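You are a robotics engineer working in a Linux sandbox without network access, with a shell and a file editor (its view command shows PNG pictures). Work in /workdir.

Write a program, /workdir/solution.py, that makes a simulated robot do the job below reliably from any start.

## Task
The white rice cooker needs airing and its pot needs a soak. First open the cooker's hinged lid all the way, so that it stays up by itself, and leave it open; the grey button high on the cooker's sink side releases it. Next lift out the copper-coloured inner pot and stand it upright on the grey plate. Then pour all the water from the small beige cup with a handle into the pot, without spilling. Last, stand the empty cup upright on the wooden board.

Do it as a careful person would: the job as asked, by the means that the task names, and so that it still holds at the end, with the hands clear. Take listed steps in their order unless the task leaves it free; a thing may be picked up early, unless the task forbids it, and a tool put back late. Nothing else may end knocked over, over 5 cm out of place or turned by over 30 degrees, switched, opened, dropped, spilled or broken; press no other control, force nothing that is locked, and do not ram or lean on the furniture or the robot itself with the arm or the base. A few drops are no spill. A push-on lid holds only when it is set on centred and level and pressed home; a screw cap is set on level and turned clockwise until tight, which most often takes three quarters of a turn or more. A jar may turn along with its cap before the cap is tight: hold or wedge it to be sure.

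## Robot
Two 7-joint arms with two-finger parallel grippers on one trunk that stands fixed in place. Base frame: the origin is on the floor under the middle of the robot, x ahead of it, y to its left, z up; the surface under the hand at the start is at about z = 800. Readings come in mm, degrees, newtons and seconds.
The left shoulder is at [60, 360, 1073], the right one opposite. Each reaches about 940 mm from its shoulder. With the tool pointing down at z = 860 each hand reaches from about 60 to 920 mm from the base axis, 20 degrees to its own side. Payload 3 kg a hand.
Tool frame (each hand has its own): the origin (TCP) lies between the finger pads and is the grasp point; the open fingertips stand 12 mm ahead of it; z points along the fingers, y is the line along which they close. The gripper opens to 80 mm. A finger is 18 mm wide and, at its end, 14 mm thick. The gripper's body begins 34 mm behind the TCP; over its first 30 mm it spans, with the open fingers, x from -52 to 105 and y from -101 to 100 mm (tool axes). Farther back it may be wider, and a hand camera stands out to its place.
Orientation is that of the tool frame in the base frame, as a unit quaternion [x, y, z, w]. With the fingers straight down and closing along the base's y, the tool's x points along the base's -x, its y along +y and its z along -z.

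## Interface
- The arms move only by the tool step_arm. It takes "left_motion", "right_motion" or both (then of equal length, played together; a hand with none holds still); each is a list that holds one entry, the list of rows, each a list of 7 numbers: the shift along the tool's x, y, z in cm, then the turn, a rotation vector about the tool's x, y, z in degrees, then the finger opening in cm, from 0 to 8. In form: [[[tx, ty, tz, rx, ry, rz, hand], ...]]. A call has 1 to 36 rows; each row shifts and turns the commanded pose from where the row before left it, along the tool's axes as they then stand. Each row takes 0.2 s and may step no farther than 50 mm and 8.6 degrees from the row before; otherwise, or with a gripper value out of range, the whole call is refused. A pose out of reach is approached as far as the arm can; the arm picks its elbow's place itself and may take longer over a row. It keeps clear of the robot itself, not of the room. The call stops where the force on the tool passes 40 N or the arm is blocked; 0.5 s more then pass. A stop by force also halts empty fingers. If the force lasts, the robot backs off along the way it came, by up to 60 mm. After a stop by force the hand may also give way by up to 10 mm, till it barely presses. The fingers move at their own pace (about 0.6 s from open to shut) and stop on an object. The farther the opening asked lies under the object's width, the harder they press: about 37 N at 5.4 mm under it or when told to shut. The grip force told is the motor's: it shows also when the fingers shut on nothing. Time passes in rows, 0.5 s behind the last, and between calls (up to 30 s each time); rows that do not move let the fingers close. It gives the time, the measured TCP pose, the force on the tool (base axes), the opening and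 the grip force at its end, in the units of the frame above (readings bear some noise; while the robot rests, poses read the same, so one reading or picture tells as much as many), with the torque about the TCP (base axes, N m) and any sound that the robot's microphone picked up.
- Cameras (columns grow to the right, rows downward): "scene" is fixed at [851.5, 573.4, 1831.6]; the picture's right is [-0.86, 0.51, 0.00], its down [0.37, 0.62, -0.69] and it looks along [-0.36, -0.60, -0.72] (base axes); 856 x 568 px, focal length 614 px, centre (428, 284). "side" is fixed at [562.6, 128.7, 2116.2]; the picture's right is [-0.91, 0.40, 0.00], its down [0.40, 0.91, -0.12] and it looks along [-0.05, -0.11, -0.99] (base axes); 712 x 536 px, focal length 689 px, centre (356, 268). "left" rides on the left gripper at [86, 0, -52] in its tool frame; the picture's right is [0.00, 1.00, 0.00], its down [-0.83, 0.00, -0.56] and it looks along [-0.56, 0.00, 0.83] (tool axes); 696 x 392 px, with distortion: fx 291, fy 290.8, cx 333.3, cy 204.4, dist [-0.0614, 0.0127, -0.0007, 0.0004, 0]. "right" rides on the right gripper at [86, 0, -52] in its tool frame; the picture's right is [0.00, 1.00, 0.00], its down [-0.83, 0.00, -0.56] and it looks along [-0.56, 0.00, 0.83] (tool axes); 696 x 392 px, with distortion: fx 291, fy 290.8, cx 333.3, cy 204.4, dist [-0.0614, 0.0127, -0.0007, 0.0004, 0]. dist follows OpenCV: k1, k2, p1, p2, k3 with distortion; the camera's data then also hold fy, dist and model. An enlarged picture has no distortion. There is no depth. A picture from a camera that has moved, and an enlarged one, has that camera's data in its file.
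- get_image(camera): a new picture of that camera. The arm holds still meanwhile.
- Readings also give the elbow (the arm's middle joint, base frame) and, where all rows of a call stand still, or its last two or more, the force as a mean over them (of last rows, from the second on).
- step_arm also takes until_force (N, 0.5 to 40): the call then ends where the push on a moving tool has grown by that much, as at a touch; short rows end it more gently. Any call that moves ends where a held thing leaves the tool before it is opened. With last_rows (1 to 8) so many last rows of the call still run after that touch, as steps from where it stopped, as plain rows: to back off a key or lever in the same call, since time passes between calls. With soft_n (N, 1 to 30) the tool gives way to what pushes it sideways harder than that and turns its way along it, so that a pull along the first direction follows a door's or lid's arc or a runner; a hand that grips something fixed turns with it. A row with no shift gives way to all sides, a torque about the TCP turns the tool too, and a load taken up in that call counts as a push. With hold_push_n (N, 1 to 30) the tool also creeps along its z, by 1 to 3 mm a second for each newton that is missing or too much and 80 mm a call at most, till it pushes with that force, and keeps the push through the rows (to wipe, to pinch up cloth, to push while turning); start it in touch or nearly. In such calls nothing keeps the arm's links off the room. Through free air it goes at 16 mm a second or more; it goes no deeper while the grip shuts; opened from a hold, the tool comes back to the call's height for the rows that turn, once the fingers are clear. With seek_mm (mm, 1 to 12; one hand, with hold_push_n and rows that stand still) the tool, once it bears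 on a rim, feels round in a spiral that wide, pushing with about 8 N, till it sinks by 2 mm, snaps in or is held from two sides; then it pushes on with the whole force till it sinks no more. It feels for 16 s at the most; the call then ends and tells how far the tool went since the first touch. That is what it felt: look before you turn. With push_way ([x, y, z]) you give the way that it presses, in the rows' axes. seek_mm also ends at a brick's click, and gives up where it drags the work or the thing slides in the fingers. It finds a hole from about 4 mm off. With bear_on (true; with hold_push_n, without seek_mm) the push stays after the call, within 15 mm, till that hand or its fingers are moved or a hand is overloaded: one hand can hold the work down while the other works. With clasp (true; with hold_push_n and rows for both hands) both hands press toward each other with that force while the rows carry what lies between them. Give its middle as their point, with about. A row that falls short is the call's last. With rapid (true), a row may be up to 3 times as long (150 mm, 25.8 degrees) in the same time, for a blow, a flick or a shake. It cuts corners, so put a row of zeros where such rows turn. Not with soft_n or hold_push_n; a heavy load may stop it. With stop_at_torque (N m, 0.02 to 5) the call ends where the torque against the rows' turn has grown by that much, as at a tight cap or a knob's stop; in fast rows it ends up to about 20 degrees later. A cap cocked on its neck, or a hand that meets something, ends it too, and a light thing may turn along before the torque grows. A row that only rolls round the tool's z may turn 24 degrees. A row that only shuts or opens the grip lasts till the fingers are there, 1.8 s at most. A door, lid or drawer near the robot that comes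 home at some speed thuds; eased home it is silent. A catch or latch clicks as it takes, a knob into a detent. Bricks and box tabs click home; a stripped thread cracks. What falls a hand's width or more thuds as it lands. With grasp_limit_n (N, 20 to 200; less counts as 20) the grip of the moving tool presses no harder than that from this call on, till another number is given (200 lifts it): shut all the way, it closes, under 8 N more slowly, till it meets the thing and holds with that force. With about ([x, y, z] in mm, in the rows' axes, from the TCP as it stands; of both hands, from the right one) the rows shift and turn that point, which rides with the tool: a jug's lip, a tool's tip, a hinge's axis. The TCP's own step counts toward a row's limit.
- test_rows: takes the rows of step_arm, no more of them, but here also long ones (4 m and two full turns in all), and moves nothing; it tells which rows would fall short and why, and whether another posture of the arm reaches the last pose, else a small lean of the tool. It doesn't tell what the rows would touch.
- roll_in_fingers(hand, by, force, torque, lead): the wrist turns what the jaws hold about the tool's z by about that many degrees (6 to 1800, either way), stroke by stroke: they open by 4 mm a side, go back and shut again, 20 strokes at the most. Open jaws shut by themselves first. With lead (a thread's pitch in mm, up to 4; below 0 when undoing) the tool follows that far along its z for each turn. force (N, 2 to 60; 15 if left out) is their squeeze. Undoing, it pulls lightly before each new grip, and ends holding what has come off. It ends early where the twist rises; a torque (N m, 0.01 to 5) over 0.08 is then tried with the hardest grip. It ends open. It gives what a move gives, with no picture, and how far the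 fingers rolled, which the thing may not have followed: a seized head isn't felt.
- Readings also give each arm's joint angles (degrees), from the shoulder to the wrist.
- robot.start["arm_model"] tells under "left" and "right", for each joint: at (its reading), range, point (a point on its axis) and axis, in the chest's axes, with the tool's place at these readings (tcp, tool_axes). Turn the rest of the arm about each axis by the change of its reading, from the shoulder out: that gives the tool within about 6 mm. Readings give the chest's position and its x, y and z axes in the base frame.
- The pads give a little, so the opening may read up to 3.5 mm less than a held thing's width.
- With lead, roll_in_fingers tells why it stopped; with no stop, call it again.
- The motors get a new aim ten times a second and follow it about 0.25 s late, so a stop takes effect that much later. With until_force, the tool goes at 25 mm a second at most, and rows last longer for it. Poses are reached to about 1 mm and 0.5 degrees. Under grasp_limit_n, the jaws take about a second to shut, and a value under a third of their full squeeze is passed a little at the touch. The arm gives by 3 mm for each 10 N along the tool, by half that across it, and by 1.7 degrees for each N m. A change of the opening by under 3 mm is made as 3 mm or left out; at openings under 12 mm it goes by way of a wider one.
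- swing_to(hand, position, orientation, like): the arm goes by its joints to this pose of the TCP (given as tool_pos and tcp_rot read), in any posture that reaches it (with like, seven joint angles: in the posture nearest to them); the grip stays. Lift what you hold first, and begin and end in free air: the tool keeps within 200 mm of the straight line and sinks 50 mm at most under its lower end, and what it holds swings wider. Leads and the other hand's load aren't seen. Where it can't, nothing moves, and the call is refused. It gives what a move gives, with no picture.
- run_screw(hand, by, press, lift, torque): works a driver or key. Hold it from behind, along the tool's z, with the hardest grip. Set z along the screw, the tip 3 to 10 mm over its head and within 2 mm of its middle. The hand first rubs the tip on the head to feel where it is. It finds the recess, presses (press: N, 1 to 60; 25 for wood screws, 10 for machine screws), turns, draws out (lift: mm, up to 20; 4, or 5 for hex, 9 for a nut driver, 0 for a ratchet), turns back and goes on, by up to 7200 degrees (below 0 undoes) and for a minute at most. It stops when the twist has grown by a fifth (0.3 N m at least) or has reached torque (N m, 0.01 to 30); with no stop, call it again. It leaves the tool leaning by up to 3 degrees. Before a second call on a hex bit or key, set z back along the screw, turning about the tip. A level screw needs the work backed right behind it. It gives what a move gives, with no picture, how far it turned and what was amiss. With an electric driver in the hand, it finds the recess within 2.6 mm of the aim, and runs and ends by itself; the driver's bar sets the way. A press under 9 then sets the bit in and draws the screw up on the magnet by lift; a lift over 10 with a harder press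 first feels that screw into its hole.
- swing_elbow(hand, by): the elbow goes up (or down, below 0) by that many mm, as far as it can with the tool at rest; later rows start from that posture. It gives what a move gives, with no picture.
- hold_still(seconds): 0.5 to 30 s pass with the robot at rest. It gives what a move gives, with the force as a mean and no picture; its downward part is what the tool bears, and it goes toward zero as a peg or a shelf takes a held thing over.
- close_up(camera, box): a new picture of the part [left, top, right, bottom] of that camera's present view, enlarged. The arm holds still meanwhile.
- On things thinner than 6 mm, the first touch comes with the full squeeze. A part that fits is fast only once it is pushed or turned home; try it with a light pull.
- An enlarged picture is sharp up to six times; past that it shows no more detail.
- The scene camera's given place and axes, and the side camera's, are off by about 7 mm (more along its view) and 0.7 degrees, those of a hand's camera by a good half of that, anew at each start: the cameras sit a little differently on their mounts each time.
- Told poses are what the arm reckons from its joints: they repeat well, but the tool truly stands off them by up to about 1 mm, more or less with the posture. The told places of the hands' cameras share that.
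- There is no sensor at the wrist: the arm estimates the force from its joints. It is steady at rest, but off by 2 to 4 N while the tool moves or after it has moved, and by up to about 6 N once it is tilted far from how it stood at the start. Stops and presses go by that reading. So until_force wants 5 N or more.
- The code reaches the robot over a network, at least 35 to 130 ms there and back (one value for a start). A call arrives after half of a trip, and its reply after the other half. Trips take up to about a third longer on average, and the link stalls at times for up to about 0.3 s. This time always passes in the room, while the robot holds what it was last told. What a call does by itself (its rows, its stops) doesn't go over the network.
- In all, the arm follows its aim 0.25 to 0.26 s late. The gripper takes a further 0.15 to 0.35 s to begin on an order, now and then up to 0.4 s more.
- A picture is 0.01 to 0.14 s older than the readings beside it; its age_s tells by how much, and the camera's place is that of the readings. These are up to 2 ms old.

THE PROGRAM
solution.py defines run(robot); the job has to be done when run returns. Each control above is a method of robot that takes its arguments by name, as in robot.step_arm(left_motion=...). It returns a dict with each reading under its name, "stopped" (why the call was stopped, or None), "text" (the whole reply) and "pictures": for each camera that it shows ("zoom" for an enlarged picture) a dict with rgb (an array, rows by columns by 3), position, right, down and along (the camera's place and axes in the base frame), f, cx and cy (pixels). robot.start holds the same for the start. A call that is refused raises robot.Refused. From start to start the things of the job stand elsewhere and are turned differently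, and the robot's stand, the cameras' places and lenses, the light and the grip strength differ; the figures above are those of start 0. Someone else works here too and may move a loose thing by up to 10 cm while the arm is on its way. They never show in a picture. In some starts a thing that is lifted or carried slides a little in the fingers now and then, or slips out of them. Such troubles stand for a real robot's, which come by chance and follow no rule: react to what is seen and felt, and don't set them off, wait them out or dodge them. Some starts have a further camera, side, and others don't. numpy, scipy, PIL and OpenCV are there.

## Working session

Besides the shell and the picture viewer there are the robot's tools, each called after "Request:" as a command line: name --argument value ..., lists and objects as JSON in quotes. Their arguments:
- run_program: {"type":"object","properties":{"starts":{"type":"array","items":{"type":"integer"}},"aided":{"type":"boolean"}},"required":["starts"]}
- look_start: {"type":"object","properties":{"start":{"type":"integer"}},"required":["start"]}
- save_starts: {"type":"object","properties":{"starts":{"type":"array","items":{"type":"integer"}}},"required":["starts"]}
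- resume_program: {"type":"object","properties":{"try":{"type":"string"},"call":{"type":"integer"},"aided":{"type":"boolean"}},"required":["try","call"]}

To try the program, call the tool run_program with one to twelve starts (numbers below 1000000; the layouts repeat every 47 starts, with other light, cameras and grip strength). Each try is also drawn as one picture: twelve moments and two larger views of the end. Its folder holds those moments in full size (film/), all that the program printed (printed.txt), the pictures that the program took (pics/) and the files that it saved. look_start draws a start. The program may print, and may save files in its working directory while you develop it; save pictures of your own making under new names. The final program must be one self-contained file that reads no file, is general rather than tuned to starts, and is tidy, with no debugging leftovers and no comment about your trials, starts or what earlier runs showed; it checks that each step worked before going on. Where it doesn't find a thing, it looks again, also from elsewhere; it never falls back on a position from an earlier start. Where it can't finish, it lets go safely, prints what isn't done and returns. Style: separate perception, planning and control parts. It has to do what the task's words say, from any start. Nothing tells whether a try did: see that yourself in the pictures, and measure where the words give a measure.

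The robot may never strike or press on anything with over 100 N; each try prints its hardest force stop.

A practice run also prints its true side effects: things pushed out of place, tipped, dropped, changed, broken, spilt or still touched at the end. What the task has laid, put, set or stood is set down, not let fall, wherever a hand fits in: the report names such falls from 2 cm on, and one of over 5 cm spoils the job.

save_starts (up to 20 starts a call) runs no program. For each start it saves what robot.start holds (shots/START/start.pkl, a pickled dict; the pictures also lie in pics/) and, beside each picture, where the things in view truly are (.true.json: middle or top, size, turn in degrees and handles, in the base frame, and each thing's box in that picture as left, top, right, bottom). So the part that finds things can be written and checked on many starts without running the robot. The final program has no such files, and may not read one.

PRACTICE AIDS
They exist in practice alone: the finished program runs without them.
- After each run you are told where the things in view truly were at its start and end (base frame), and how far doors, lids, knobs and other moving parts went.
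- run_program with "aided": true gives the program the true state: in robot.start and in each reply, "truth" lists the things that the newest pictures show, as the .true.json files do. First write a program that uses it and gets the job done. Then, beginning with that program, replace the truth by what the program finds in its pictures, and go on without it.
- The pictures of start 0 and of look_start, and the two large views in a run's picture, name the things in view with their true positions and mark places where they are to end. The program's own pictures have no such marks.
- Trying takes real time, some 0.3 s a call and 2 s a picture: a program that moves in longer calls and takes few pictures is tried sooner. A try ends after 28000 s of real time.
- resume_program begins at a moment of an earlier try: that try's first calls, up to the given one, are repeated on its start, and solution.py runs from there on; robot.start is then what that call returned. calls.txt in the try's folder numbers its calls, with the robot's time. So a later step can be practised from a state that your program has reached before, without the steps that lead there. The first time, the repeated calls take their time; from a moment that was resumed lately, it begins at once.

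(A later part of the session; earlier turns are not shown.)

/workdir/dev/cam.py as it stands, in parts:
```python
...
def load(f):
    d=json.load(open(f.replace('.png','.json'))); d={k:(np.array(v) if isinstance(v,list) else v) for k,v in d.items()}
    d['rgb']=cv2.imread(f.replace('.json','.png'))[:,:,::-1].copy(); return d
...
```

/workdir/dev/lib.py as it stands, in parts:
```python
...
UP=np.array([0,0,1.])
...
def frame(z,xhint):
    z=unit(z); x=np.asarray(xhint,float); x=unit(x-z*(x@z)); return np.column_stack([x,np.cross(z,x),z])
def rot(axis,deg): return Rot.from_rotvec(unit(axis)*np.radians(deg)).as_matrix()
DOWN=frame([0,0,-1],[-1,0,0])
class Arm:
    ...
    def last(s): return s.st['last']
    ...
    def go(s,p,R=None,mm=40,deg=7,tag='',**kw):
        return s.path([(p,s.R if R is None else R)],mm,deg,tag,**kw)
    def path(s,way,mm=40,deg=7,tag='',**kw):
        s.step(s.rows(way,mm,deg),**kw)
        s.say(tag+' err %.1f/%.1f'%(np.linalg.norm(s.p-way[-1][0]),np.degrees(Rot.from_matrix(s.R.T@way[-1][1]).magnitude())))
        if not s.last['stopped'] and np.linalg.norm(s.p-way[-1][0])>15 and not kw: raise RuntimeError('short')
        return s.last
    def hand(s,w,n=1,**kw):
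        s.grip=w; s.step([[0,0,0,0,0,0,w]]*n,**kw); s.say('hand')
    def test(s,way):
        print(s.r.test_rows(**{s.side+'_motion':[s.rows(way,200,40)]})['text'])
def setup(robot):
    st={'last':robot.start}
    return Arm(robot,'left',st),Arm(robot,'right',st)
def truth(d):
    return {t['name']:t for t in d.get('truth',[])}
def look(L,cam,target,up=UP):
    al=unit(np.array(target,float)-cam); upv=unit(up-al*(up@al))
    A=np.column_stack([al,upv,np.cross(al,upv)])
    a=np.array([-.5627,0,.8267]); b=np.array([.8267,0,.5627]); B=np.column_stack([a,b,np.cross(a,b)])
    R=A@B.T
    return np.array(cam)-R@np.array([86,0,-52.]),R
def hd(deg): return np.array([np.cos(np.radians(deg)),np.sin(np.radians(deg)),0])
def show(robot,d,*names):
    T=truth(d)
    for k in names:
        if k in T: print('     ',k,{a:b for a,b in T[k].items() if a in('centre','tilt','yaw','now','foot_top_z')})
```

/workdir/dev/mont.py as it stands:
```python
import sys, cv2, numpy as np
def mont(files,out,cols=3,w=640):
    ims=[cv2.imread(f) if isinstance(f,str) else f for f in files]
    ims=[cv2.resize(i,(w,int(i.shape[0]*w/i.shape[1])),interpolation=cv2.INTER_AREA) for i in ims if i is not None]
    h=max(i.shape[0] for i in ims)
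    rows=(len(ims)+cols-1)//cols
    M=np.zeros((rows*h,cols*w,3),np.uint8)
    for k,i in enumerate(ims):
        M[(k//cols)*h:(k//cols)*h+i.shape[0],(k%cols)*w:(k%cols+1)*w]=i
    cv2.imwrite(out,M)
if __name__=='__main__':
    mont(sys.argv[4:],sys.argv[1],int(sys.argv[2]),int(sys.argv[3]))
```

View /workdir/out/m1.png

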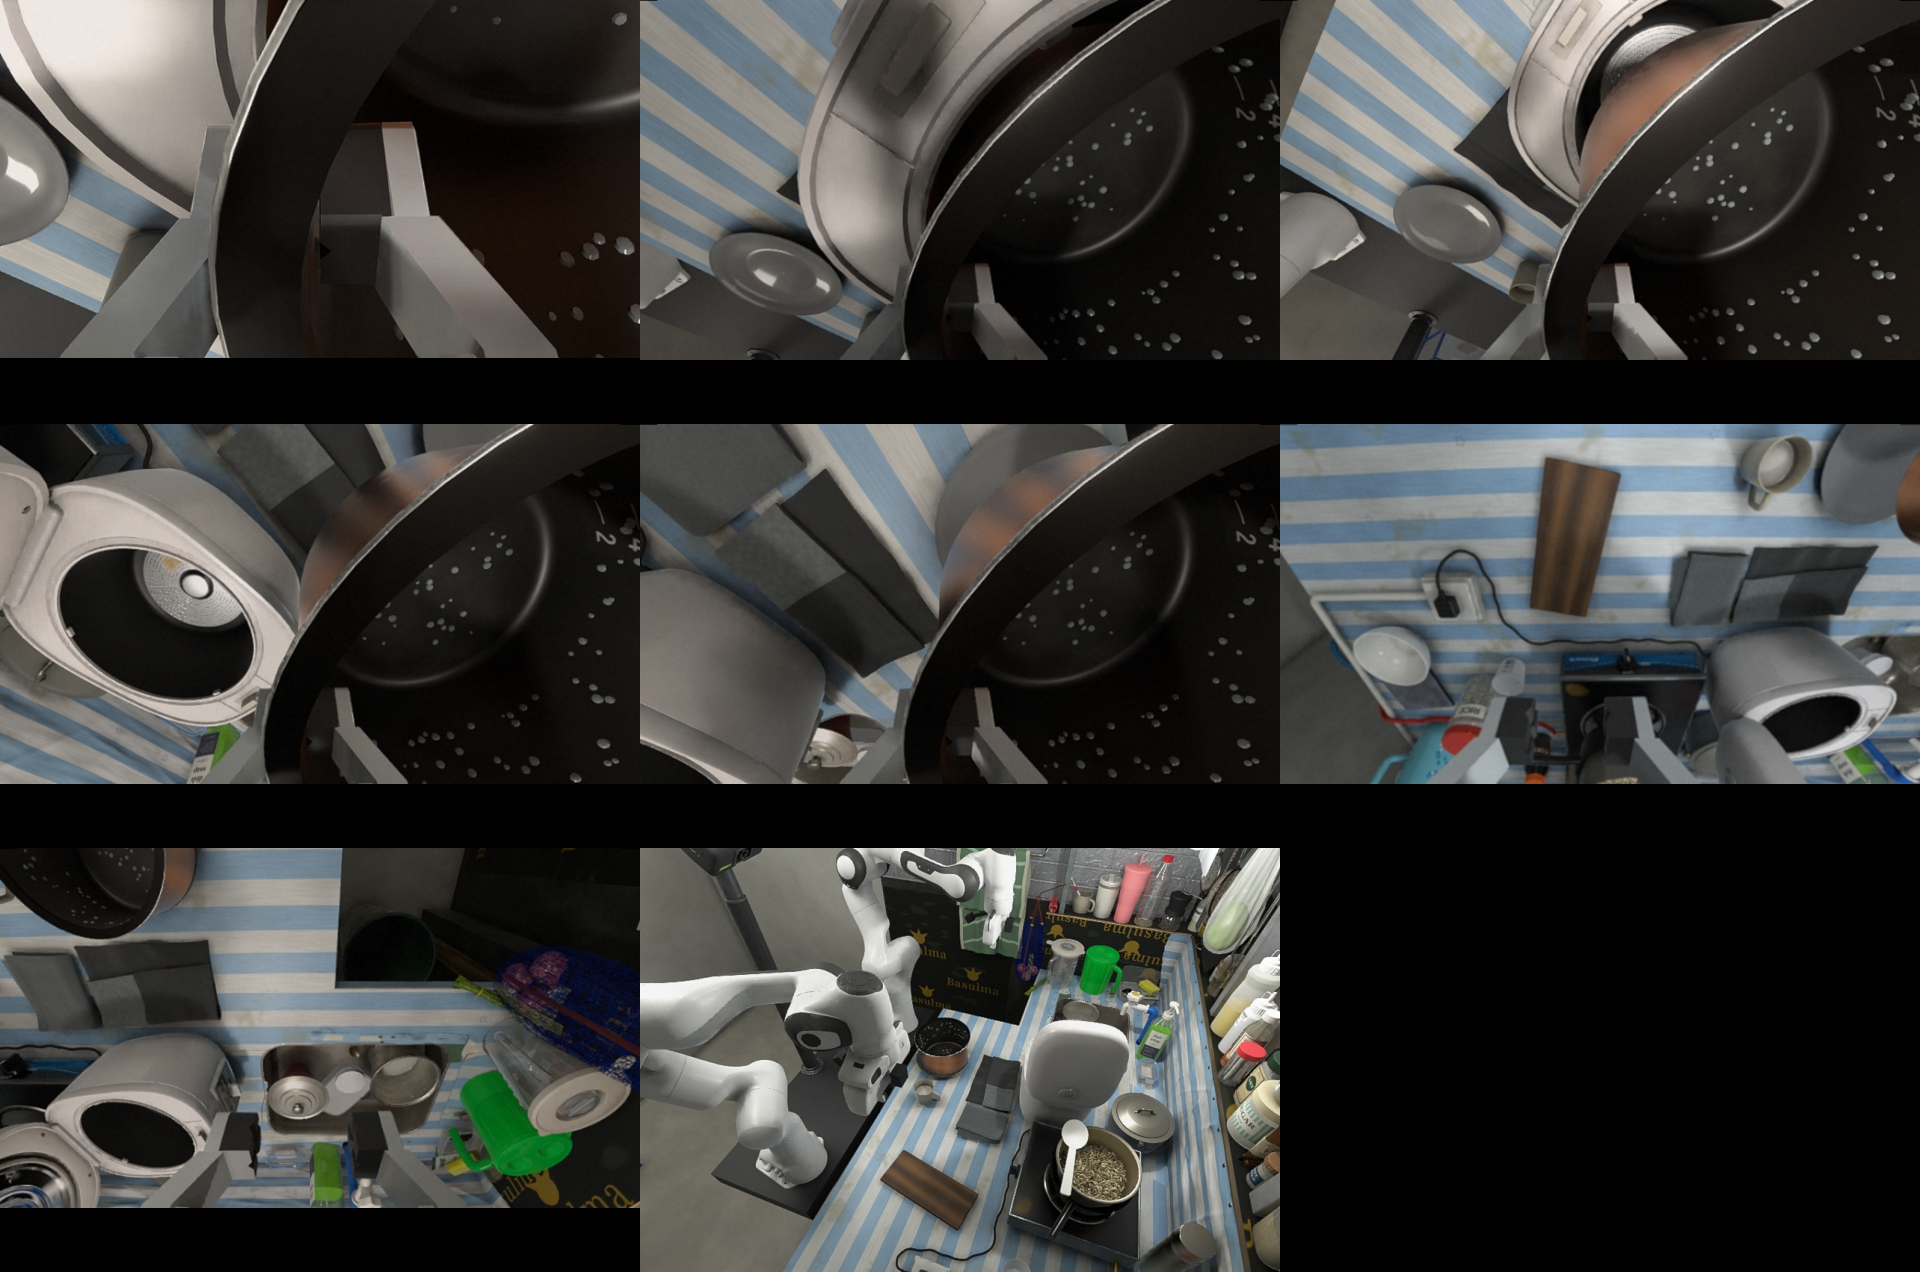

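```bash
cd /workdir; tail -1 runs/013_start1/calls.txt; cat > dev/e1.py <<'E'
def run(robot):
    L,Rr=setup(robot)
    Rr.grip=8
    c=np.array([362,-34,834.])
    Rr.go(*look(Rr,c+[-10,0,260],c+[0,0,0],up=np.array([-1.,0,0])))
    r=robot.get_image(camera='right'); print(truth(r)['cup'])
    robot.close_up(camera='right',box=[233,130,433,280])
    Rr.go(*look(Rr,c+hd(263)*200+UP*130,c))
    robot.get_image(camera='right')
    robot.close_up(camera='right',box=[233,130,433,280])
E
cat dev/lib.py dev/e1.py > solution.py
```

```text
73 97.6 s get_image
```

Request:
resume_program --try "013_start1" --call 73 --aided true

```text
start 1: the program ran to its end; ended at 105 s after 6 calls; force stops 0; side effects: none; picture: runs/014_start1/film.png
truly, at the start (base frame, mm): rice cooker lid middle [767.0, 110.0, 1016.0], turned to 1.5 degrees (shut 0.0, open 86.0); side plate middle [337.0, 160.0, 810.0], turned 6.0 degrees; cup middle [362.0, -34.0, 834.0], turned -7.0 degrees; wooden board middle [485.0, -324.0, 806.0], turned -12.0 degrees
truly, at the end (base frame, mm): rice cooker lid middle [789.0, -29.0, 1121.0], turned to 86.0 degrees (shut 0.0, open 86.0); inner pot middle [344.0, 164.0, 871.0], turned 100.0 degrees; side plate middle [337.0, 160.0, 810.0], turned 5.0 degrees; cup middle [362.0, -34.0, 834.0], turned -7.0 degrees; wooden board middle [485.0, -324.0, 806.0], turned -12.0 degrees; hand towel middle [569.0, -67.0, 811.0], its own corners [[490.0, -113.0, 803.0], [500.0, -118.0, 808.0], [504.0, -135.0, 809.0], [491.0, -111.0, 821.0]], 29% lying open; rice cooker cord middle [641.0, -341.0, 808.0]; stove knob middle [711.0, -212.0, 850.0], turned to 0.0 degrees (shut 0.0, open 160.0); plush cloth middle [568.0, 122.0, 806.0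], its own corners [[479.0, 241.0, 803.0], [483.0, 7.0, 804.0], [545.0, 4.0, 808.0], [518.0, 239.0, 809.0]], 58% lying open; lid release button middle [745.0, 249.0, 963.0], slid to -0.0 (shut 0.0, open 5.0); rice cooker plug middle [575.0, -550.0, 839.0], turned -90.0 degrees; net bag middle [526.0, 770.0, 1020.0], turned -90.0 degrees
truly, parts that move: rice cooker lid turns from 0 (shut) to 86 (open) degrees: 1.5 at the start, 1.5 to 86 on the way, 86 at the end; lid release button slides from 0 (shut) to 5 (open) mm: -0 at the start, -0 to -0 on the way, -0 at the end; cook lever slides from 0 (shut) to 14 (open) mm: -0 at the start, -0 to -0 on the way, -0 at the end; stove knob turns from 0 (shut) to 160 (open) degrees: 0 at the start, 0 to 0 on the way, 0 at the end; right soap box clip turns from 0 (shut) to 90 (open) degrees: 60 at the start, 60 to 60 on the way, 60 at the end
 err 0.7/0.3 right t 100.1 p [ 396.7  -33.7 1004.2] z [-0.53, -0.0, -0.85] F [ 1.1 -2.6  1.1] M [0.2, -0.21, -0.12] w 79.9 g 0.1 q [48.9, 6.4, -12.6, 119.5, 19.5, 81.8, 28.3] el [149.0, -285.1, 1378.0] stop None None
{'name': 'cup', 'centre': [362.0, -34.0, 834.0], 'size': [100.0, 70.0, 68.0], 'yaw': -7.0, 'tilt': 0, 'foot_top_z': [800.0, 868.0]}
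 err 0.5/0.4 right t 104.2 p [ 344.4 -178.7  878.9] z [0.13, 0.99, 0.02] F [0.8 3.7 0.8] M [-0.12, -0.13, 0.32] w 79.9 g 0.1 q [25.5, 21.3, -28.6, 161.8, 95.8, 101.4, 0.0] el [241.2, -317.0, 1340.9] stop None None
```

```bash
cd /workdir; r=$(ls -d runs/* | tail -1); cat $r/printed.txt | cut -c1-250 | head -24; python3 dev/mont.py out/m1.png 2 800 $(ls $r/pics/*.png | tail -4) 
```

```text
 err 0.7/0.3 right t 100.1 p [ 396.7  -33.7 1004.2] z [-0.53, -0.0, -0.85] F [ 1.1 -2.6  1.1] M [0.2, -0.21, -0.12] w 79.9 g 0.1 q [48.9, 6.4, -12.6, 119.5, 19.5, 81.8, 28.3] el [149.0, -285.1, 1378.0] stop None None
{'name': 'cup', 'centre': [362.0, -34.0, 834.0], 'size': [100.0, 70.0, 68.0], 'yaw': -7.0, 'tilt': 0, 'foot_top_z': [800.0, 868.0]}
 err 0.5/0.4 right t 104.2 p [ 344.4 -178.7  878.9] z [0.13, 0.99, 0.02] F [0.8 3.7 0.8] M [-0.12, -0.13, 0.32] w 79.9 g 0.1 q [25.5, 21.3, -28.6, 161.8, 95.8, 101.4, 0.0] el [241.2, -317.0, 1340.9] stop None None
```

View /workdir/out/m1.png

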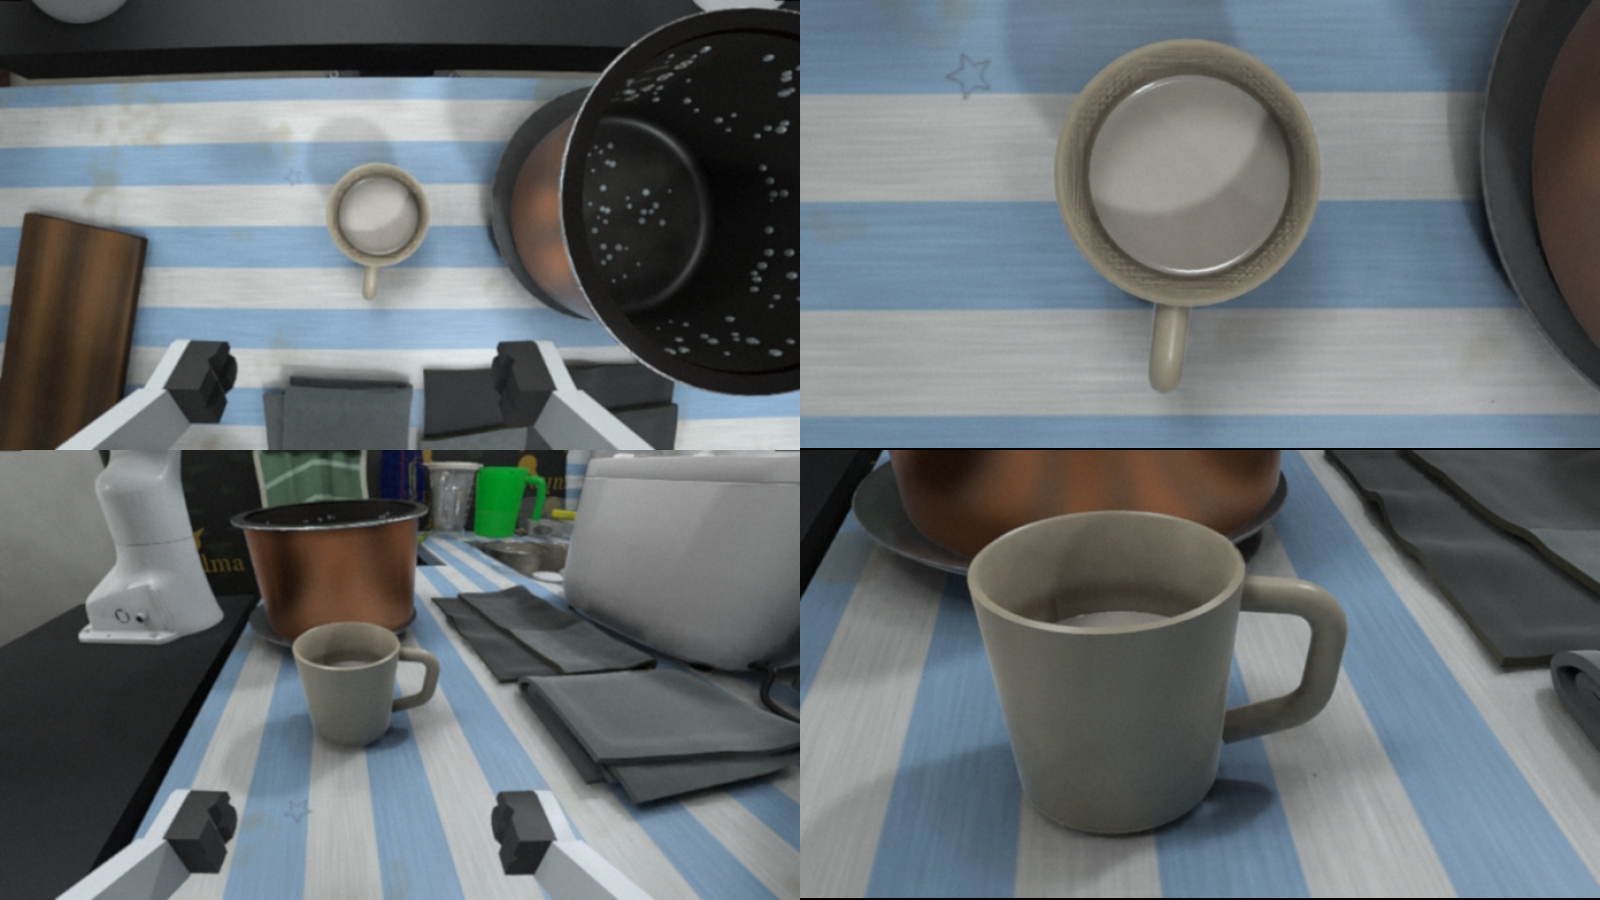

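```bash
cd /workdir; cat > dev/e1.py <<'E'
def cuppose(rim,az,theta,tau,dep):
    # rim: centre of the cup's mouth
    h=hd(az); Q=rot(np.cross(UP,h),theta)
    R=Q@frame(h*np.sin(np.radians(tau))-UP*np.cos(np.radians(tau)),h)
    return rim-Q@UP*dep,R
def run(robot):
    L,Rr=setup(robot)
    Rr.grip=8
    c=np.array([362,-34,868.])-hd(-7)*15
    tau=35;dep=12
    g,R=cuppose(c,40,0,tau,dep)
    Rr.go(g-R[:,2]*90+UP*40,R)
    robot.get_image(camera='right')
    Rr.go(g-R[:,2]*55,R)
    robot.get_image(camera='right')
    Rr.go(g,R,mm=6,until_force=6)
    robot.get_image(camera='right')
    Rr.hand(0,3);show(robot,Rr.last,'cup')
    Rr.go(g+UP*30,mm=5);show(robot,Rr.last,'cup')
    Rr.go(g+UP*160,mm=15);show(robot,Rr.last,'cup')
    robot.get_image(camera='right')
    pot=np.array([344,164,931.]); az=-40; h=hd(az)
    def at(th,up=60):
        Q=rot(np.cross(UP,h),th)
        return cuppose(pot-h*15+UP*up-Q@h*35,az,th,tau,dep)
    Rr.test([at(0,95),at(50),at(110)])
    Rr.go(*at(0,95),mm=20,deg=5);show(robot,Rr.last,'cup')
    Rr.path([at(20,70)],mm=10,deg=3)
    for th in range(30,111,10):
        Rr.path([at(th-5),at(th)],deg=2.5,tag=str(th)); show(robot,Rr.last,'cup')
        if 'heard' in Rr.last['text']: print(Rr.last['text'].split('\n')[-1])
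        robot.get_image(camera='right')
    robot.get_image(camera='scene')
    robot.hold_still(seconds=2)
    Rr.path([at(t) for t in range(100,20,-10)]+[at(0,95)],deg=6)
    robot.get_image(camera='right')
    b=np.array([485,-324,812+68.])
    Rr.go(*cuppose(b+UP*120,0,0,tau,dep),mm=25)
    Rr.go(*cuppose(b+UP*10,0,0,tau,dep),mm=25)
    Rr.go(*cuppose(b-UP*10,0,0,tau,dep),mm=2,until_force=6)
    Rr.hand(8,2)
    Rr.go(Rr.p-Rr.R[:,2]*60,mm=15)
    Rr.go([400,-200,1200],DOWN)
    L.go(*look(L,pot+[60,0,280],pot,up=np.array([-1.,0,0])))
    r=robot.get_image(camera='left')
    robot.close_up(camera='left',box=[200,100,466,310])
    print(truth(r).get('inner pot'),truth(r).get('cup'))
E
cat dev/lib.py dev/e1.py > solution.py
```

```text
(no output)
```

Request:
resume_program --try "013_start1" --call 73 --aided true

```text
start 1: the program crashed; ended at 103 s after 1 calls; force stops 0; side effects: none; picture: runs/015_start1/film.png
truly, at the start (base frame, mm): rice cooker lid middle [767.0, 110.0, 1016.0], turned to 1.5 degrees (shut 0.0, open 86.0); side plate middle [337.0, 160.0, 810.0], turned 6.0 degrees; cup middle [362.0, -34.0, 834.0], turned -7.0 degrees; wooden board middle [485.0, -324.0, 806.0], turned -12.0 degrees
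truly, at the end (base frame, mm): rice cooker lid middle [789.0, -29.0, 1121.0], turned to 86.0 degrees (shut 0.0, open 86.0); inner pot middle [344.0, 164.0, 871.0], turned 100.0 degrees; side plate middle [337.0, 160.0, 810.0], turned 5.0 degrees; cup middle [362.0, -34.0, 834.0], turned -7.0 degrees; wooden board middle [485.0, -324.0, 806.0], turned -12.0 degrees; hand towel middle [569.0, -67.0, 811.0], its own corners [[490.0, -113.0, 803.0], [500.0, -118.0, 808.0], [504.0, -135.0, 809.0], [491.0, -111.0, 821.0]], 29% lying open; plush cloth middle [568.0, 122.0, 806.0], its own corners [[479.0, 241.0, 803.0], [483.0, 7.0, 804.0], [545.0, 4.0, 808.0], [518.0, 239.0, 809.0]], 58% lying open; lid release button middle [745.0, 249.0, 963.0], slid to -0.0 (shut 0.0, open 5.0); stove knob middle [711.0, -212.0, 850.0], turned to 0.0 degrees (shut 0.0, open 160.0); net bag middle [526.0, 770.0, 1020.0], turned -90.0 degrees
truly, parts that move: rice cooker lid turns from 0 (shut) to 86 (open) degrees: 1.5 at the start, 1.5 to 86 on the way, 86 at the end; lid release button slides from 0 (shut) to 5 (open) mm: -0 at the start, -0 to -0 on the way, -0 at the end; stove knob turns from 0 (shut) to 160 (open) degrees: 0 at the start, 0 to 0 on the way, 0 at the end
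 err 26.5/11.0 right t 102.5 p [314.8 -83.7 987.4] z [0.39, 0.4, -0.83] F [-1.1  0.6 -1.1] M [0.06, -0.17, 0.02] w 79.9 g 0.0 q [0.4, -55.4, 64.5, 168.8, 89.9, 35.9, 118.7] el [-180.1, -287.0, 1282.1] stop None None
Traceback (most recent call last):
  File "solution.py", line 79, in run
    Rr.go(g-R[:,2]*90+UP*40,R)
    ~~~~~^^^^^^^^^^^^^^^^^^^^^
  File "solution.py", line 42, in go
    return s.path([(p,s.R if R is None else R)],mm,deg,tag,**kw)
           ~~~~~~^^^^^^^^^^^^^^^^^^^^^^^^^^^^^^^^^^^^^^^^^^^^^^^
  File "solution.py", line 46, in path
    if not s.last['stopped'] and np.linalg.norm(s.p-way[-1][0])>15 and not kw: raise RuntimeError('short')
                                                                               ^^^^^^^^^^^^^^^^^^^^^^^^^^^
RuntimeError: short
```

```bash
cd /workdir; r=$(ls -d runs/* | tail -1); cat $r/printed.txt | cut -c1-200 | head -28; python3 dev/mont.py out/m1.png 4 480 $(ls $r/pics/*.png | tail -17) 
```

```text
 err 26.5/11.0 right t 102.5 p [314.8 -83.7 987.4] z [0.39, 0.4, -0.83] F [-1.1  0.6 -1.1] M [0.06, -0.17, 0.02] w 79.9 g 0.0 q [0.4, -55.4, 64.5, 168.8, 89.9, 35.9, 118.7] el [-180.1, -287.0, 1282.1]
Traceback (most recent call last):
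  File "solution.py", line 79, in run
    Rr.go(g-R[:,2]*90+UP*40,R)
    ~~~~~^^^^^^^^^^^^^^^^^^^^^
  File "solution.py", line 42, in go
    return s.path([(p,s.R if R is None else R)],mm,deg,tag,**kw)
           ~~~~~~^^^^^^^^^^^^^^^^^^^^^^^^^^^^^^^^^^^^^^^^^^^^^^^
  File "solution.py", line 46, in path
    if not s.last['stopped'] and np.linalg.norm(s.p-way[-1][0])>15 and not kw: raise RuntimeError('short')
                                                                               ^^^^^^^^^^^^^^^^^^^^^^^^^^^
RuntimeError: short
```

View /workdir/out/m1.png

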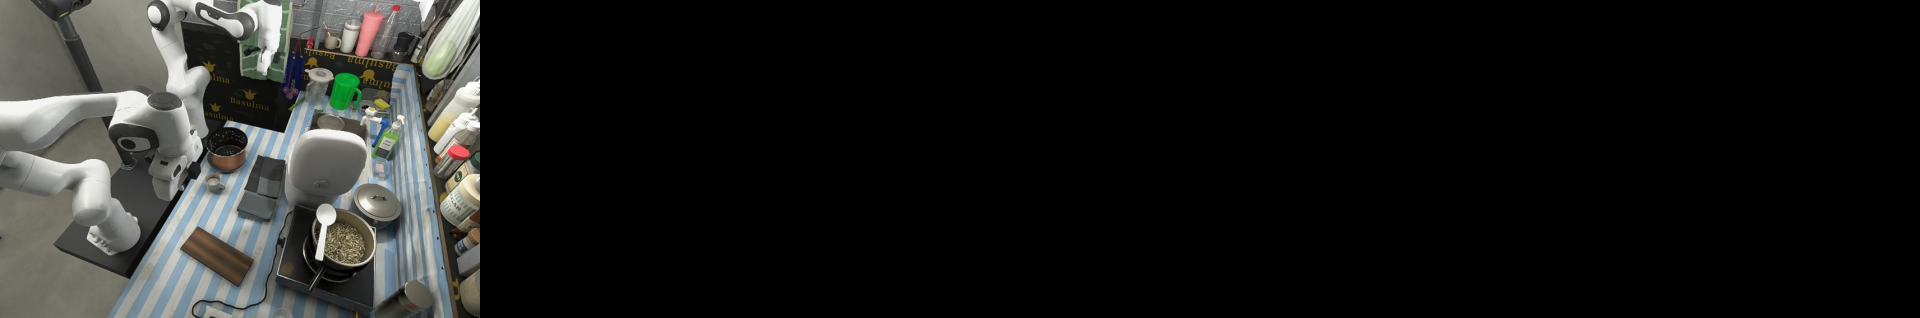

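```bash
cd /workdir; ls; ls runs dev; cat dev/lib.py; echo ------; cat dev/e1.py; echo -----; cat dev/cam.py dev/summ.py dev/mont.py
```

```text
dev
out
pics
runs
shots
solution.py
start0
dev:
cam.py
e1.py
lib.py
mont.py
summ.py

runs:
002_start1
003_start1
004_start1
005_start1
006_start1
007_start1
008_start1
009_start1
010_start1
011_start1
012_start1
013_start1
014_start1
015_start1
import numpy as np, cv2, pickle, json, os
from scipy.spatial.transform import Rotation as Rot
np.set_printoptions(precision=1, suppress=True, linewidth=200)
UP=np.array([0,0,1.])
def unit(v):
    v=np.asarray(v,float); return v/np.linalg.norm(v)
def frame(z,xhint):
    z=unit(z); x=np.asarray(xhint,float); x=unit(x-z*(x@z)); return np.column_stack([x,np.cross(z,x),z])
def rot(axis,deg): return Rot.from_rotvec(unit(axis)*np.radians(deg)).as_matrix()
DOWN=frame([0,0,-1],[-1,0,0])
class Arm:
    def __init__(s,robot,side,st):
        s.r=robot; s.side=side; s.st=st; s.grip=8.0 if st['last'][side+'_grip_force']<3 and st['last'][side+'_gripper_width']>70 else 0
    @property
    def last(s): return s.st['last']
    @property
    def p(s): return np.array(s.last[s.side+'_tool_pos'],float)
    @property
    def R(s): return Rot.from_quat(s.last[s.side+'_tcp_rot']).as_matrix()
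    @property
    def F(s): return np.array(s.last[s.side+'_wrist_force'],float)
    def rows(s,way,mm=40,deg=7):
        p,R=s.p,s.R; rows=[]
        for p1,R1 in way:
            p1=np.asarray(p1,float)
            rv=Rot.from_matrix(R.T@R1).as_rotvec()
            n=max(1,int(np.ceil(max(np.linalg.norm(p1-p)/mm,np.degrees(np.linalg.norm(rv))/deg))))
            d=(p1-p)/n; dR=Rot.from_rotvec(rv/n).as_matrix()
            for k in range(n):
                rows.append([*(R.T@d/10),*np.degrees(rv/n),s.grip]); R=R@dR
            p,R=p1,R1
        return [[float(v) for v in r] for r in rows]
    def say(s,tag=''):
        L=s.last;k=s.side
        print(tag,k,'t',L['time'],'p',s.p,'z',np.round(s.R[:,2],2).tolist(),'F',s.F,'M',L[k+'_moment'],'w',L[k+'_gripper_width'],'g',L[k+'_grip_force'],'q',L[k+'_joint angles'],'el',L[k+'_elbow'],'stop',L['stopped'], L.get('sound'))
    def step(s,rows,**kw):
        for i in range(0,len(rows),36):
            s.st['last']=s.r.step_arm(**{s.side+'_motion':[rows[i:i+36]]},**kw)
            if s.last['stopped']: break
        return s.last
    def go(s,p,R=None,mm=40,deg=7,tag='',**kw):
        return s.path([(p,s.R if R is None else R)],mm,deg,tag,**kw)
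    def path(s,way,mm=40,deg=7,tag='',**kw):
        s.step(s.rows(way,mm,deg),**kw)
        s.say(tag+' err %.1f/%.1f'%(np.linalg.norm(s.p-way[-1][0]),np.degrees(Rot.from_matrix(s.R.T@way[-1][1]).magnitude())))
        if not s.last['stopped'] and np.linalg.norm(s.p-way[-1][0])>15 and not kw: raise RuntimeError('short')
        return s.last
    def hand(s,w,n=1,**kw):
        s.grip=w; s.step([[0,0,0,0,0,0,w]]*n,**kw); s.say('hand')
    def test(s,way):
        print(s.r.test_rows(**{s.side+'_motion':[s.rows(way,200,40)]})['text'])
def setup(robot):
    st={'last':robot.start}
    return Arm(robot,'left',st),Arm(robot,'right',st)
def truth(d):
    return {t['name']:t for t in d.get('truth',[])}
def look(L,cam,target,up=UP):
    al=unit(np.array(target,float)-cam); upv=unit(up-al*(up@al))
    A=np.column_stack([al,upv,np.cross(al,upv)])
    a=np.array([-.5627,0,.8267]); b=np.array([.8267,0,.5627]); B=np.column_stack([a,b,np.cross(a,b)])
    R=A@B.T
    return np.array(cam)-R@np.array([86,0,-52.]),R
def hd(deg): return np.array([np.cos(np.radians(deg)),np.sin(np.radians(deg)),0])
def show(robot,d,*names):
    T=truth(d)
    for k in names:
        if k in T: print('     ',k,{a:b for a,b in T[k].items() if a in('centre','tilt','yaw','now','foot_top_z')})
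------
def cuppose(rim,az,theta,tau,dep):
    # rim: centre of the cup's mouth
    h=hd(az); Q=rot(np.cross(UP,h),theta)
    R=Q@frame(h*np.sin(np.radians(tau))-UP*np.cos(np.radians(tau)),h)
    return rim-Q@UP*dep,R
def run(robot):
    L,Rr=setup(robot)
    Rr.grip=8
    c=np.array([362,-34,868.])-hd(-7)*15
    tau=35;dep=12
    g,R=cuppose(c,40,0,tau,dep)
    Rr.go(g-R[:,2]*90+UP*40,R)
    robot.get_image(camera='right')
    Rr.go(g-R[:,2]*55,R)
    robot.get_image(camera='right')
    Rr.go(g,R,mm=6,until_force=6)
    robot.get_image(camera='right')
    Rr.hand(0,3);show(robot,Rr.last,'cup')
    Rr.go(g+UP*30,mm=5);show(robot,Rr.last,'cup')
    Rr.go(g+UP*160,mm=15);show(robot,Rr.last,'cup')
    robot.get_image(camera='right')
    pot=np.array([344,164,931.]); az=-40; h=hd(az)
    def at(th,up=60):
        Q=rot(np.cross(UP,h),th)
        return cuppose(pot-h*15+UP*up-Q@h*35,az,th,tau,dep)
    Rr.test([at(0,95),at(50),at(110)])
    Rr.go(*at(0,95),mm=20,deg=5);show(robot,Rr.last,'cup')
    Rr.path([at(20,70)],mm=10,deg=3)
    for th in range(30,111,10):
        Rr.path([at(th-5),at(th)],deg=2.5,tag=str(th)); show(robot,Rr.last,'cup')
        if 'heard' in Rr.last['text']: print(Rr.last['text'].split('\n')[-1])
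        robot.get_image(camera='right')
    robot.get_image(camera='scene')
    robot.hold_still(seconds=2)
    Rr.path([at(t) for t in range(100,20,-10)]+[at(0,95)],deg=6)
    robot.get_image(camera='right')
    b=np.array([485,-324,812+68.])
    Rr.go(*cuppose(b+UP*120,0,0,tau,dep),mm=25)
    Rr.go(*cuppose(b+UP*10,0,0,tau,dep),mm=25)
    Rr.go(*cuppose(b-UP*10,0,0,tau,dep),mm=2,until_force=6)
    Rr.hand(8,2)
    Rr.go(Rr.p-Rr.R[:,2]*60,mm=15)
    Rr.go([400,-200,1200],DOWN)
    L.go(*look(L,pot+[60,0,280],pot,up=np.array([-1.,0,0])))
    r=robot.get_image(camera='left')
    robot.close_up(camera='left',box=[200,100,466,310])
    print(truth(r).get('inner pot'),truth(r).get('cup'))
-----
import json, numpy as np, cv2
def load(f):
    d=json.load(open(f.replace('.png','.json'))); d={k:(np.array(v) if isinstance(v,list) else v) for k,v in d.items()}
    d['rgb']=cv2.imread(f.replace('.json','.png'))[:,:,::-1].copy(); return d
def K(c): return np.array([[c['f'],0,c['cx']],[0,c.get('fy',c['f']),c['cy']],[0,0,1.]])
def ray(c,uv):
    uv=np.array(uv,float).reshape(-1,1,2)
    xy=cv2.undistortPoints(uv,K(c),c.get('dist',np.zeros(5))).reshape(-1,2)
    return xy[:,:1]*c['right']+xy[:,1:]*c['down']+c['along']
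def onplane(c,uv,p0,n):
    r=ray(c,uv); t=((np.array(p0)-c['position'])@n)/(r@n); return c['position']+r*t[:,None]
def proj(c,P):
    P=np.array(P,float).reshape(-1,3)-c['position']
    X=np.column_stack([P@c['right'],P@c['down'],P@c['along']])
    return cv2.projectPoints(X,np.zeros(3),np.zeros(3),K(c),c.get('dist',np.zeros(5)))[0].reshape(-1,2)
import pickle, json, glob, sys, numpy as np
for s in sorted(int(p.split('/')[1]) for p in glob.glob('shots/*')):
    d=pickle.load(open(f'shots/{s}/start.pkl','rb'))
    th={}
    for f in glob.glob(f'shots/{s}/pics/*.true.json'):
        for t in json.load(open(f))['things']: th[t['name']]=t
    l=th.get('rice cooker lid');p=th.get('side plate');c=th.get('cup');b=th.get('wooden board')
    print(s,list(d['pictures']),d['left_tool_pos'],d['right_tool_pos'],d['chest position'])
    print('    lid',l['centre'],l['handles'],l['axis'],l['pivot'],l['now'],l['shut_open'])
    print('    plate',p['centre'],p['size'],'cup',c['centre'],c['size'],c['yaw'],'board',b['centre'],b['size'],b['yaw'], set(th)-{'rice cooker lid','side plate','cup','wooden board'})
import sys, cv2, numpy as np
def mont(files,out,cols=3,w=640):
    ims=[cv2.imread(f) if isinstance(f,str) else f for f in files]
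    ims=[cv2.resize(i,(w,int(i.shape[0]*w/i.shape[1])),interpolation=cv2.INTER_AREA) for i in ims if i is not None]
    h=max(i.shape[0] for i in ims)
    rows=(len(ims)+cols-1)//cols
    M=np.zeros((rows*h,cols*w,3),np.uint8)
    for k,i in enumerate(ims):
        M[(k//cols)*h:(k//cols)*h+i.shape[0],(k%cols)*w:(k%cols+1)*w]=i
    cv2.imwrite(out,M)
if __name__=='__main__':
    mont(sys.argv[4:],sys.argv[1],int(sys.argv[2]),int(sys.argv[3]))
```

```bash
cd /workdir; python3 -c "
import pickle,json
d=pickle.load(open('shots/1/start.pkl','rb'))
print(d.keys())
print(json.dumps(d['arm_model'],default=lambda o:o.tolist()))
for k,v in d['pictures'].items(): print(k,{a:(b if a!='rgb' else b.shape) for a,b in v.items()})
print(d['text'])
"; ls shots/1 shots/1/pics; cat shots/1/pics/*left.true.json
```

```text
dict_keys(['stopped', 'text', 'time', 'left_tool_pos', 'left_tcp_rot', 'left_wrist_force', 'left_moment', 'left_gripper_width', 'left_grip_force', 'left_joint angles', 'left_elbow', 'right_tool_pos', 'right_tcp_rot', 'right_wrist_force', 'right_moment', 'right_gripper_width', 'right_grip_force', 'right_joint angles', 'right_elbow', 'chest position', 'chest axes', 'pictures', 'arm_model'])
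{"left": {"at": [31.04, -21.69, 7.21, 81.36, 3.06, 120.19, 39.28], "range": [[-164.0, 164.0], [-99.0, 99.0], [-164.0, 164.0], [6.0, 174.0], [-164.0, 164.0], [-33.0, 179.0], [-209.0, 119.0]], "point": [[60.0, 360.0, 0.0], [60.0, 360.0, 0.0], [-40.1, 420.2, 293.6], [19.8, 372.1, 323.9], [242.0, 184.6, 587.9], [242.0, 184.6, 587.9], [310.0, 129.0, 480.8]], "axis": [[0.0, 0.0, -1.0], [0.5156, 0.8568, 0.0], [0.3167, -0.1906, -0.9292], [0.6114, 0.79, 0.0464], [-0.6694, 0.5476, -0.5021], [0.6331, 0.7741, 0.0002], [0.0006, -0.0007, 1.0]], "slides": [false, false, false, false, false, false, false], "tcp": [310.0, 129.1, 380.8], "tool_axes": [[-1.0, 0.0, 0.0006], [0.0, 1.0, 0.0007], [-0.0006, 0.0007, -1.0]]}, "right": {"at": [20.66, -18.67, 9.23, 85.93, 3.09, 112.61, 30.56], "range": [[-164.0, 164.0], [-99.0, 99.0], [-164.0, 164.0], [6.0, 174.0], [-164.0, 164.0], [-33.0, 179.0], [-209.0, 119.0]], "point": [[60.0, -360.0, 0.0], [60.0, -360.0, 0.0], [-34.7, -395.7, 299.4], [32.8, -356.1, 325.4], [308.7, -187.4, 548.4], [308.7, -187.4, 548.4], [384.3, -142.9, 441.3]], "axis": [[0.0, 0.0, 1.0], [-0.3529, 0.9357, 0.0], [-0.2996, -0.113, 0.9474], [-0.4905, 0.8699, -0.0514], [0.795, 0.4708, 0.3825], [-0.509, 0.8607, -0.0015], [-0.001, -0.0023, -1.0]], "slides": [false, false, false, false, false, false, false], "tcp": [384.2, -143.1, 341.3], "tool_axes": [[-1.0, -0.0008, 0.001], [-0.0008, 1.0, -0.0023], [-0.001, -0.0023, -1.0]]}}
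scene {'position': array([ 718.2, -700.3, 1828. ]), 'right': array([0.9462, 0.3237, 0.    ]), 'down': array([ 0.2396, -0.7004, -0.6723]), 'along': array([-0.2176,  0.6361, -0.7403]), 'f': 479.0, 'cx': 428.0, 'cy': 284.0, 'age_s': 0.057, 'rgb': (568, 856, 3)}
right {'position': array([ 298.1, -142.1, 1467. ]), 'right': array([-6.0e-04,  1.0e+00, -1.8e-03]), 'down': array([0.8271, 0.0015, 0.5621]), 'along': array([ 0.5621, -0.0011, -0.8271]), 'f': 291.0, 'cx': 333.3, 'cy': 204.4, 'fy': 290.8, 'dist': array([-0.0614,  0.0127, -0.0007,  0.0004,  0.    ]), 'model': 'radial', 'age_s': 0.025, 'rgb': (392, 696, 3)}
left {'position': array([ 223.6,  128.5, 1506. ]), 'right': array([3.0e-04, 1.0e+00, 1.3e-03]), 'down': array([ 0.8271, -0.001 ,  0.5621]), 'along': array([ 0.5621,  0.001 , -0.8271]), 'f': 291.0, 'cx': 333.3, 'cy': 204.4, 'fy': 290.8, 'dist': array([-0.0614,  0.0127, -0.0007,  0.0004,  0.    ]), 'model': 'radial', 'age_s': 0.024, 'rgb': (392, 696, 3)}
side {'position': array([ 466.9,   20.6, 2093.9]), 'right': array([-0.1107, -0.9939,  0.    ]), 'down': array([-0.9897,  0.1103, -0.0916]), 'along': array([ 0.091 , -0.0101, -0.9958]), 'f': 464.1, 'cx': 356.0, 'cy': 268.0, 'age_s': 0.063, 'rgb': (536, 712, 3)}
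time: 0.0
left_tool_pos: [310.1, 129.1, 1453.8]
left_tcp_rot: [0.0, 1.0, 0.0, 0.0]
left_wrist_force: [0.0, 0.0, 0.0]
left_moment: [0.0, 0.0, 0.0]
left_gripper_width: 79.9
left_grip_force: 0.0
left_joint angles: [31.0, -21.7, 7.2, 81.4, 3.1, 120.2, 39.3]
left_elbow: [19.9, 371.9, 1397.0]
right_tool_pos: [384.3, -143.1, 1414.2]
right_tcp_rot: [0.0, 1.0, -0.001, -0.001]
right_wrist_force: [0.0, 0.0, 0.0]
right_moment: [0.0, 0.0, 0.0]
right_gripper_width: 79.9
right_grip_force: 0.2
right_joint angles: [20.7, -18.7, 9.2, 85.9, 3.1, 112.6, 30.6]
right_elbow: [32.9, -355.9, 1397.9]
chest position: [-0.1, 0.2, 1073.1]
chest axes: [[1.0, 0.0, 0.0], [0.0, 1.0, 0.0], [0.0, 0.0, 1.0]]
shots/1:
pics
start.pkl

shots/1/pics:
000_left.json
000_left.png
000_left.true.json
000_right.json
000_right.png
000_right.true.json
000_scene.json
000_scene.png
000_scene.true.json
000_side.json
000_side.png
000_side.true.json
{"time_s": 0.0, "things": [{"name": "rice cooker lid", "centre": [767.0, 110.0, 1016.0], "handles": [[746.0, 246.0, 1016.0]], "moves": "turns", "axis": [0.99, 0.16, 0.0], "pivot": [787.0, -16.0, 991.0], "now": 1.5, "shut_open": [0.0, 86.0], "box": [265, 229, 384, 309]}, {"name": "side plate", "centre": [337.0, 160.0, 810.0], "size": [200.0, 197.0, 20.0], "yaw": 6.0, "tilt": 0, "foot_top_z": [800.0, 820.0], "box": [299, 19, 391, 116]}, {"name": "cup", "centre": [362.0, -34.0, 834.0], "size": [100.0, 70.0, 68.0], "yaw": -7.0, "tilt": 0, "foot_top_z": [800.0, 868.0], "box": [236, 61, 273, 109]}, {"name": "wooden board", "centre": [485.0, -324.0, 806.0], "size": [270.0, 115.0, 12.0], "yaw": -12.0, "tilt": 0, "foot_top_z": [800.0, 812.0], "box": [120, 75, 183, 185]}]}
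```

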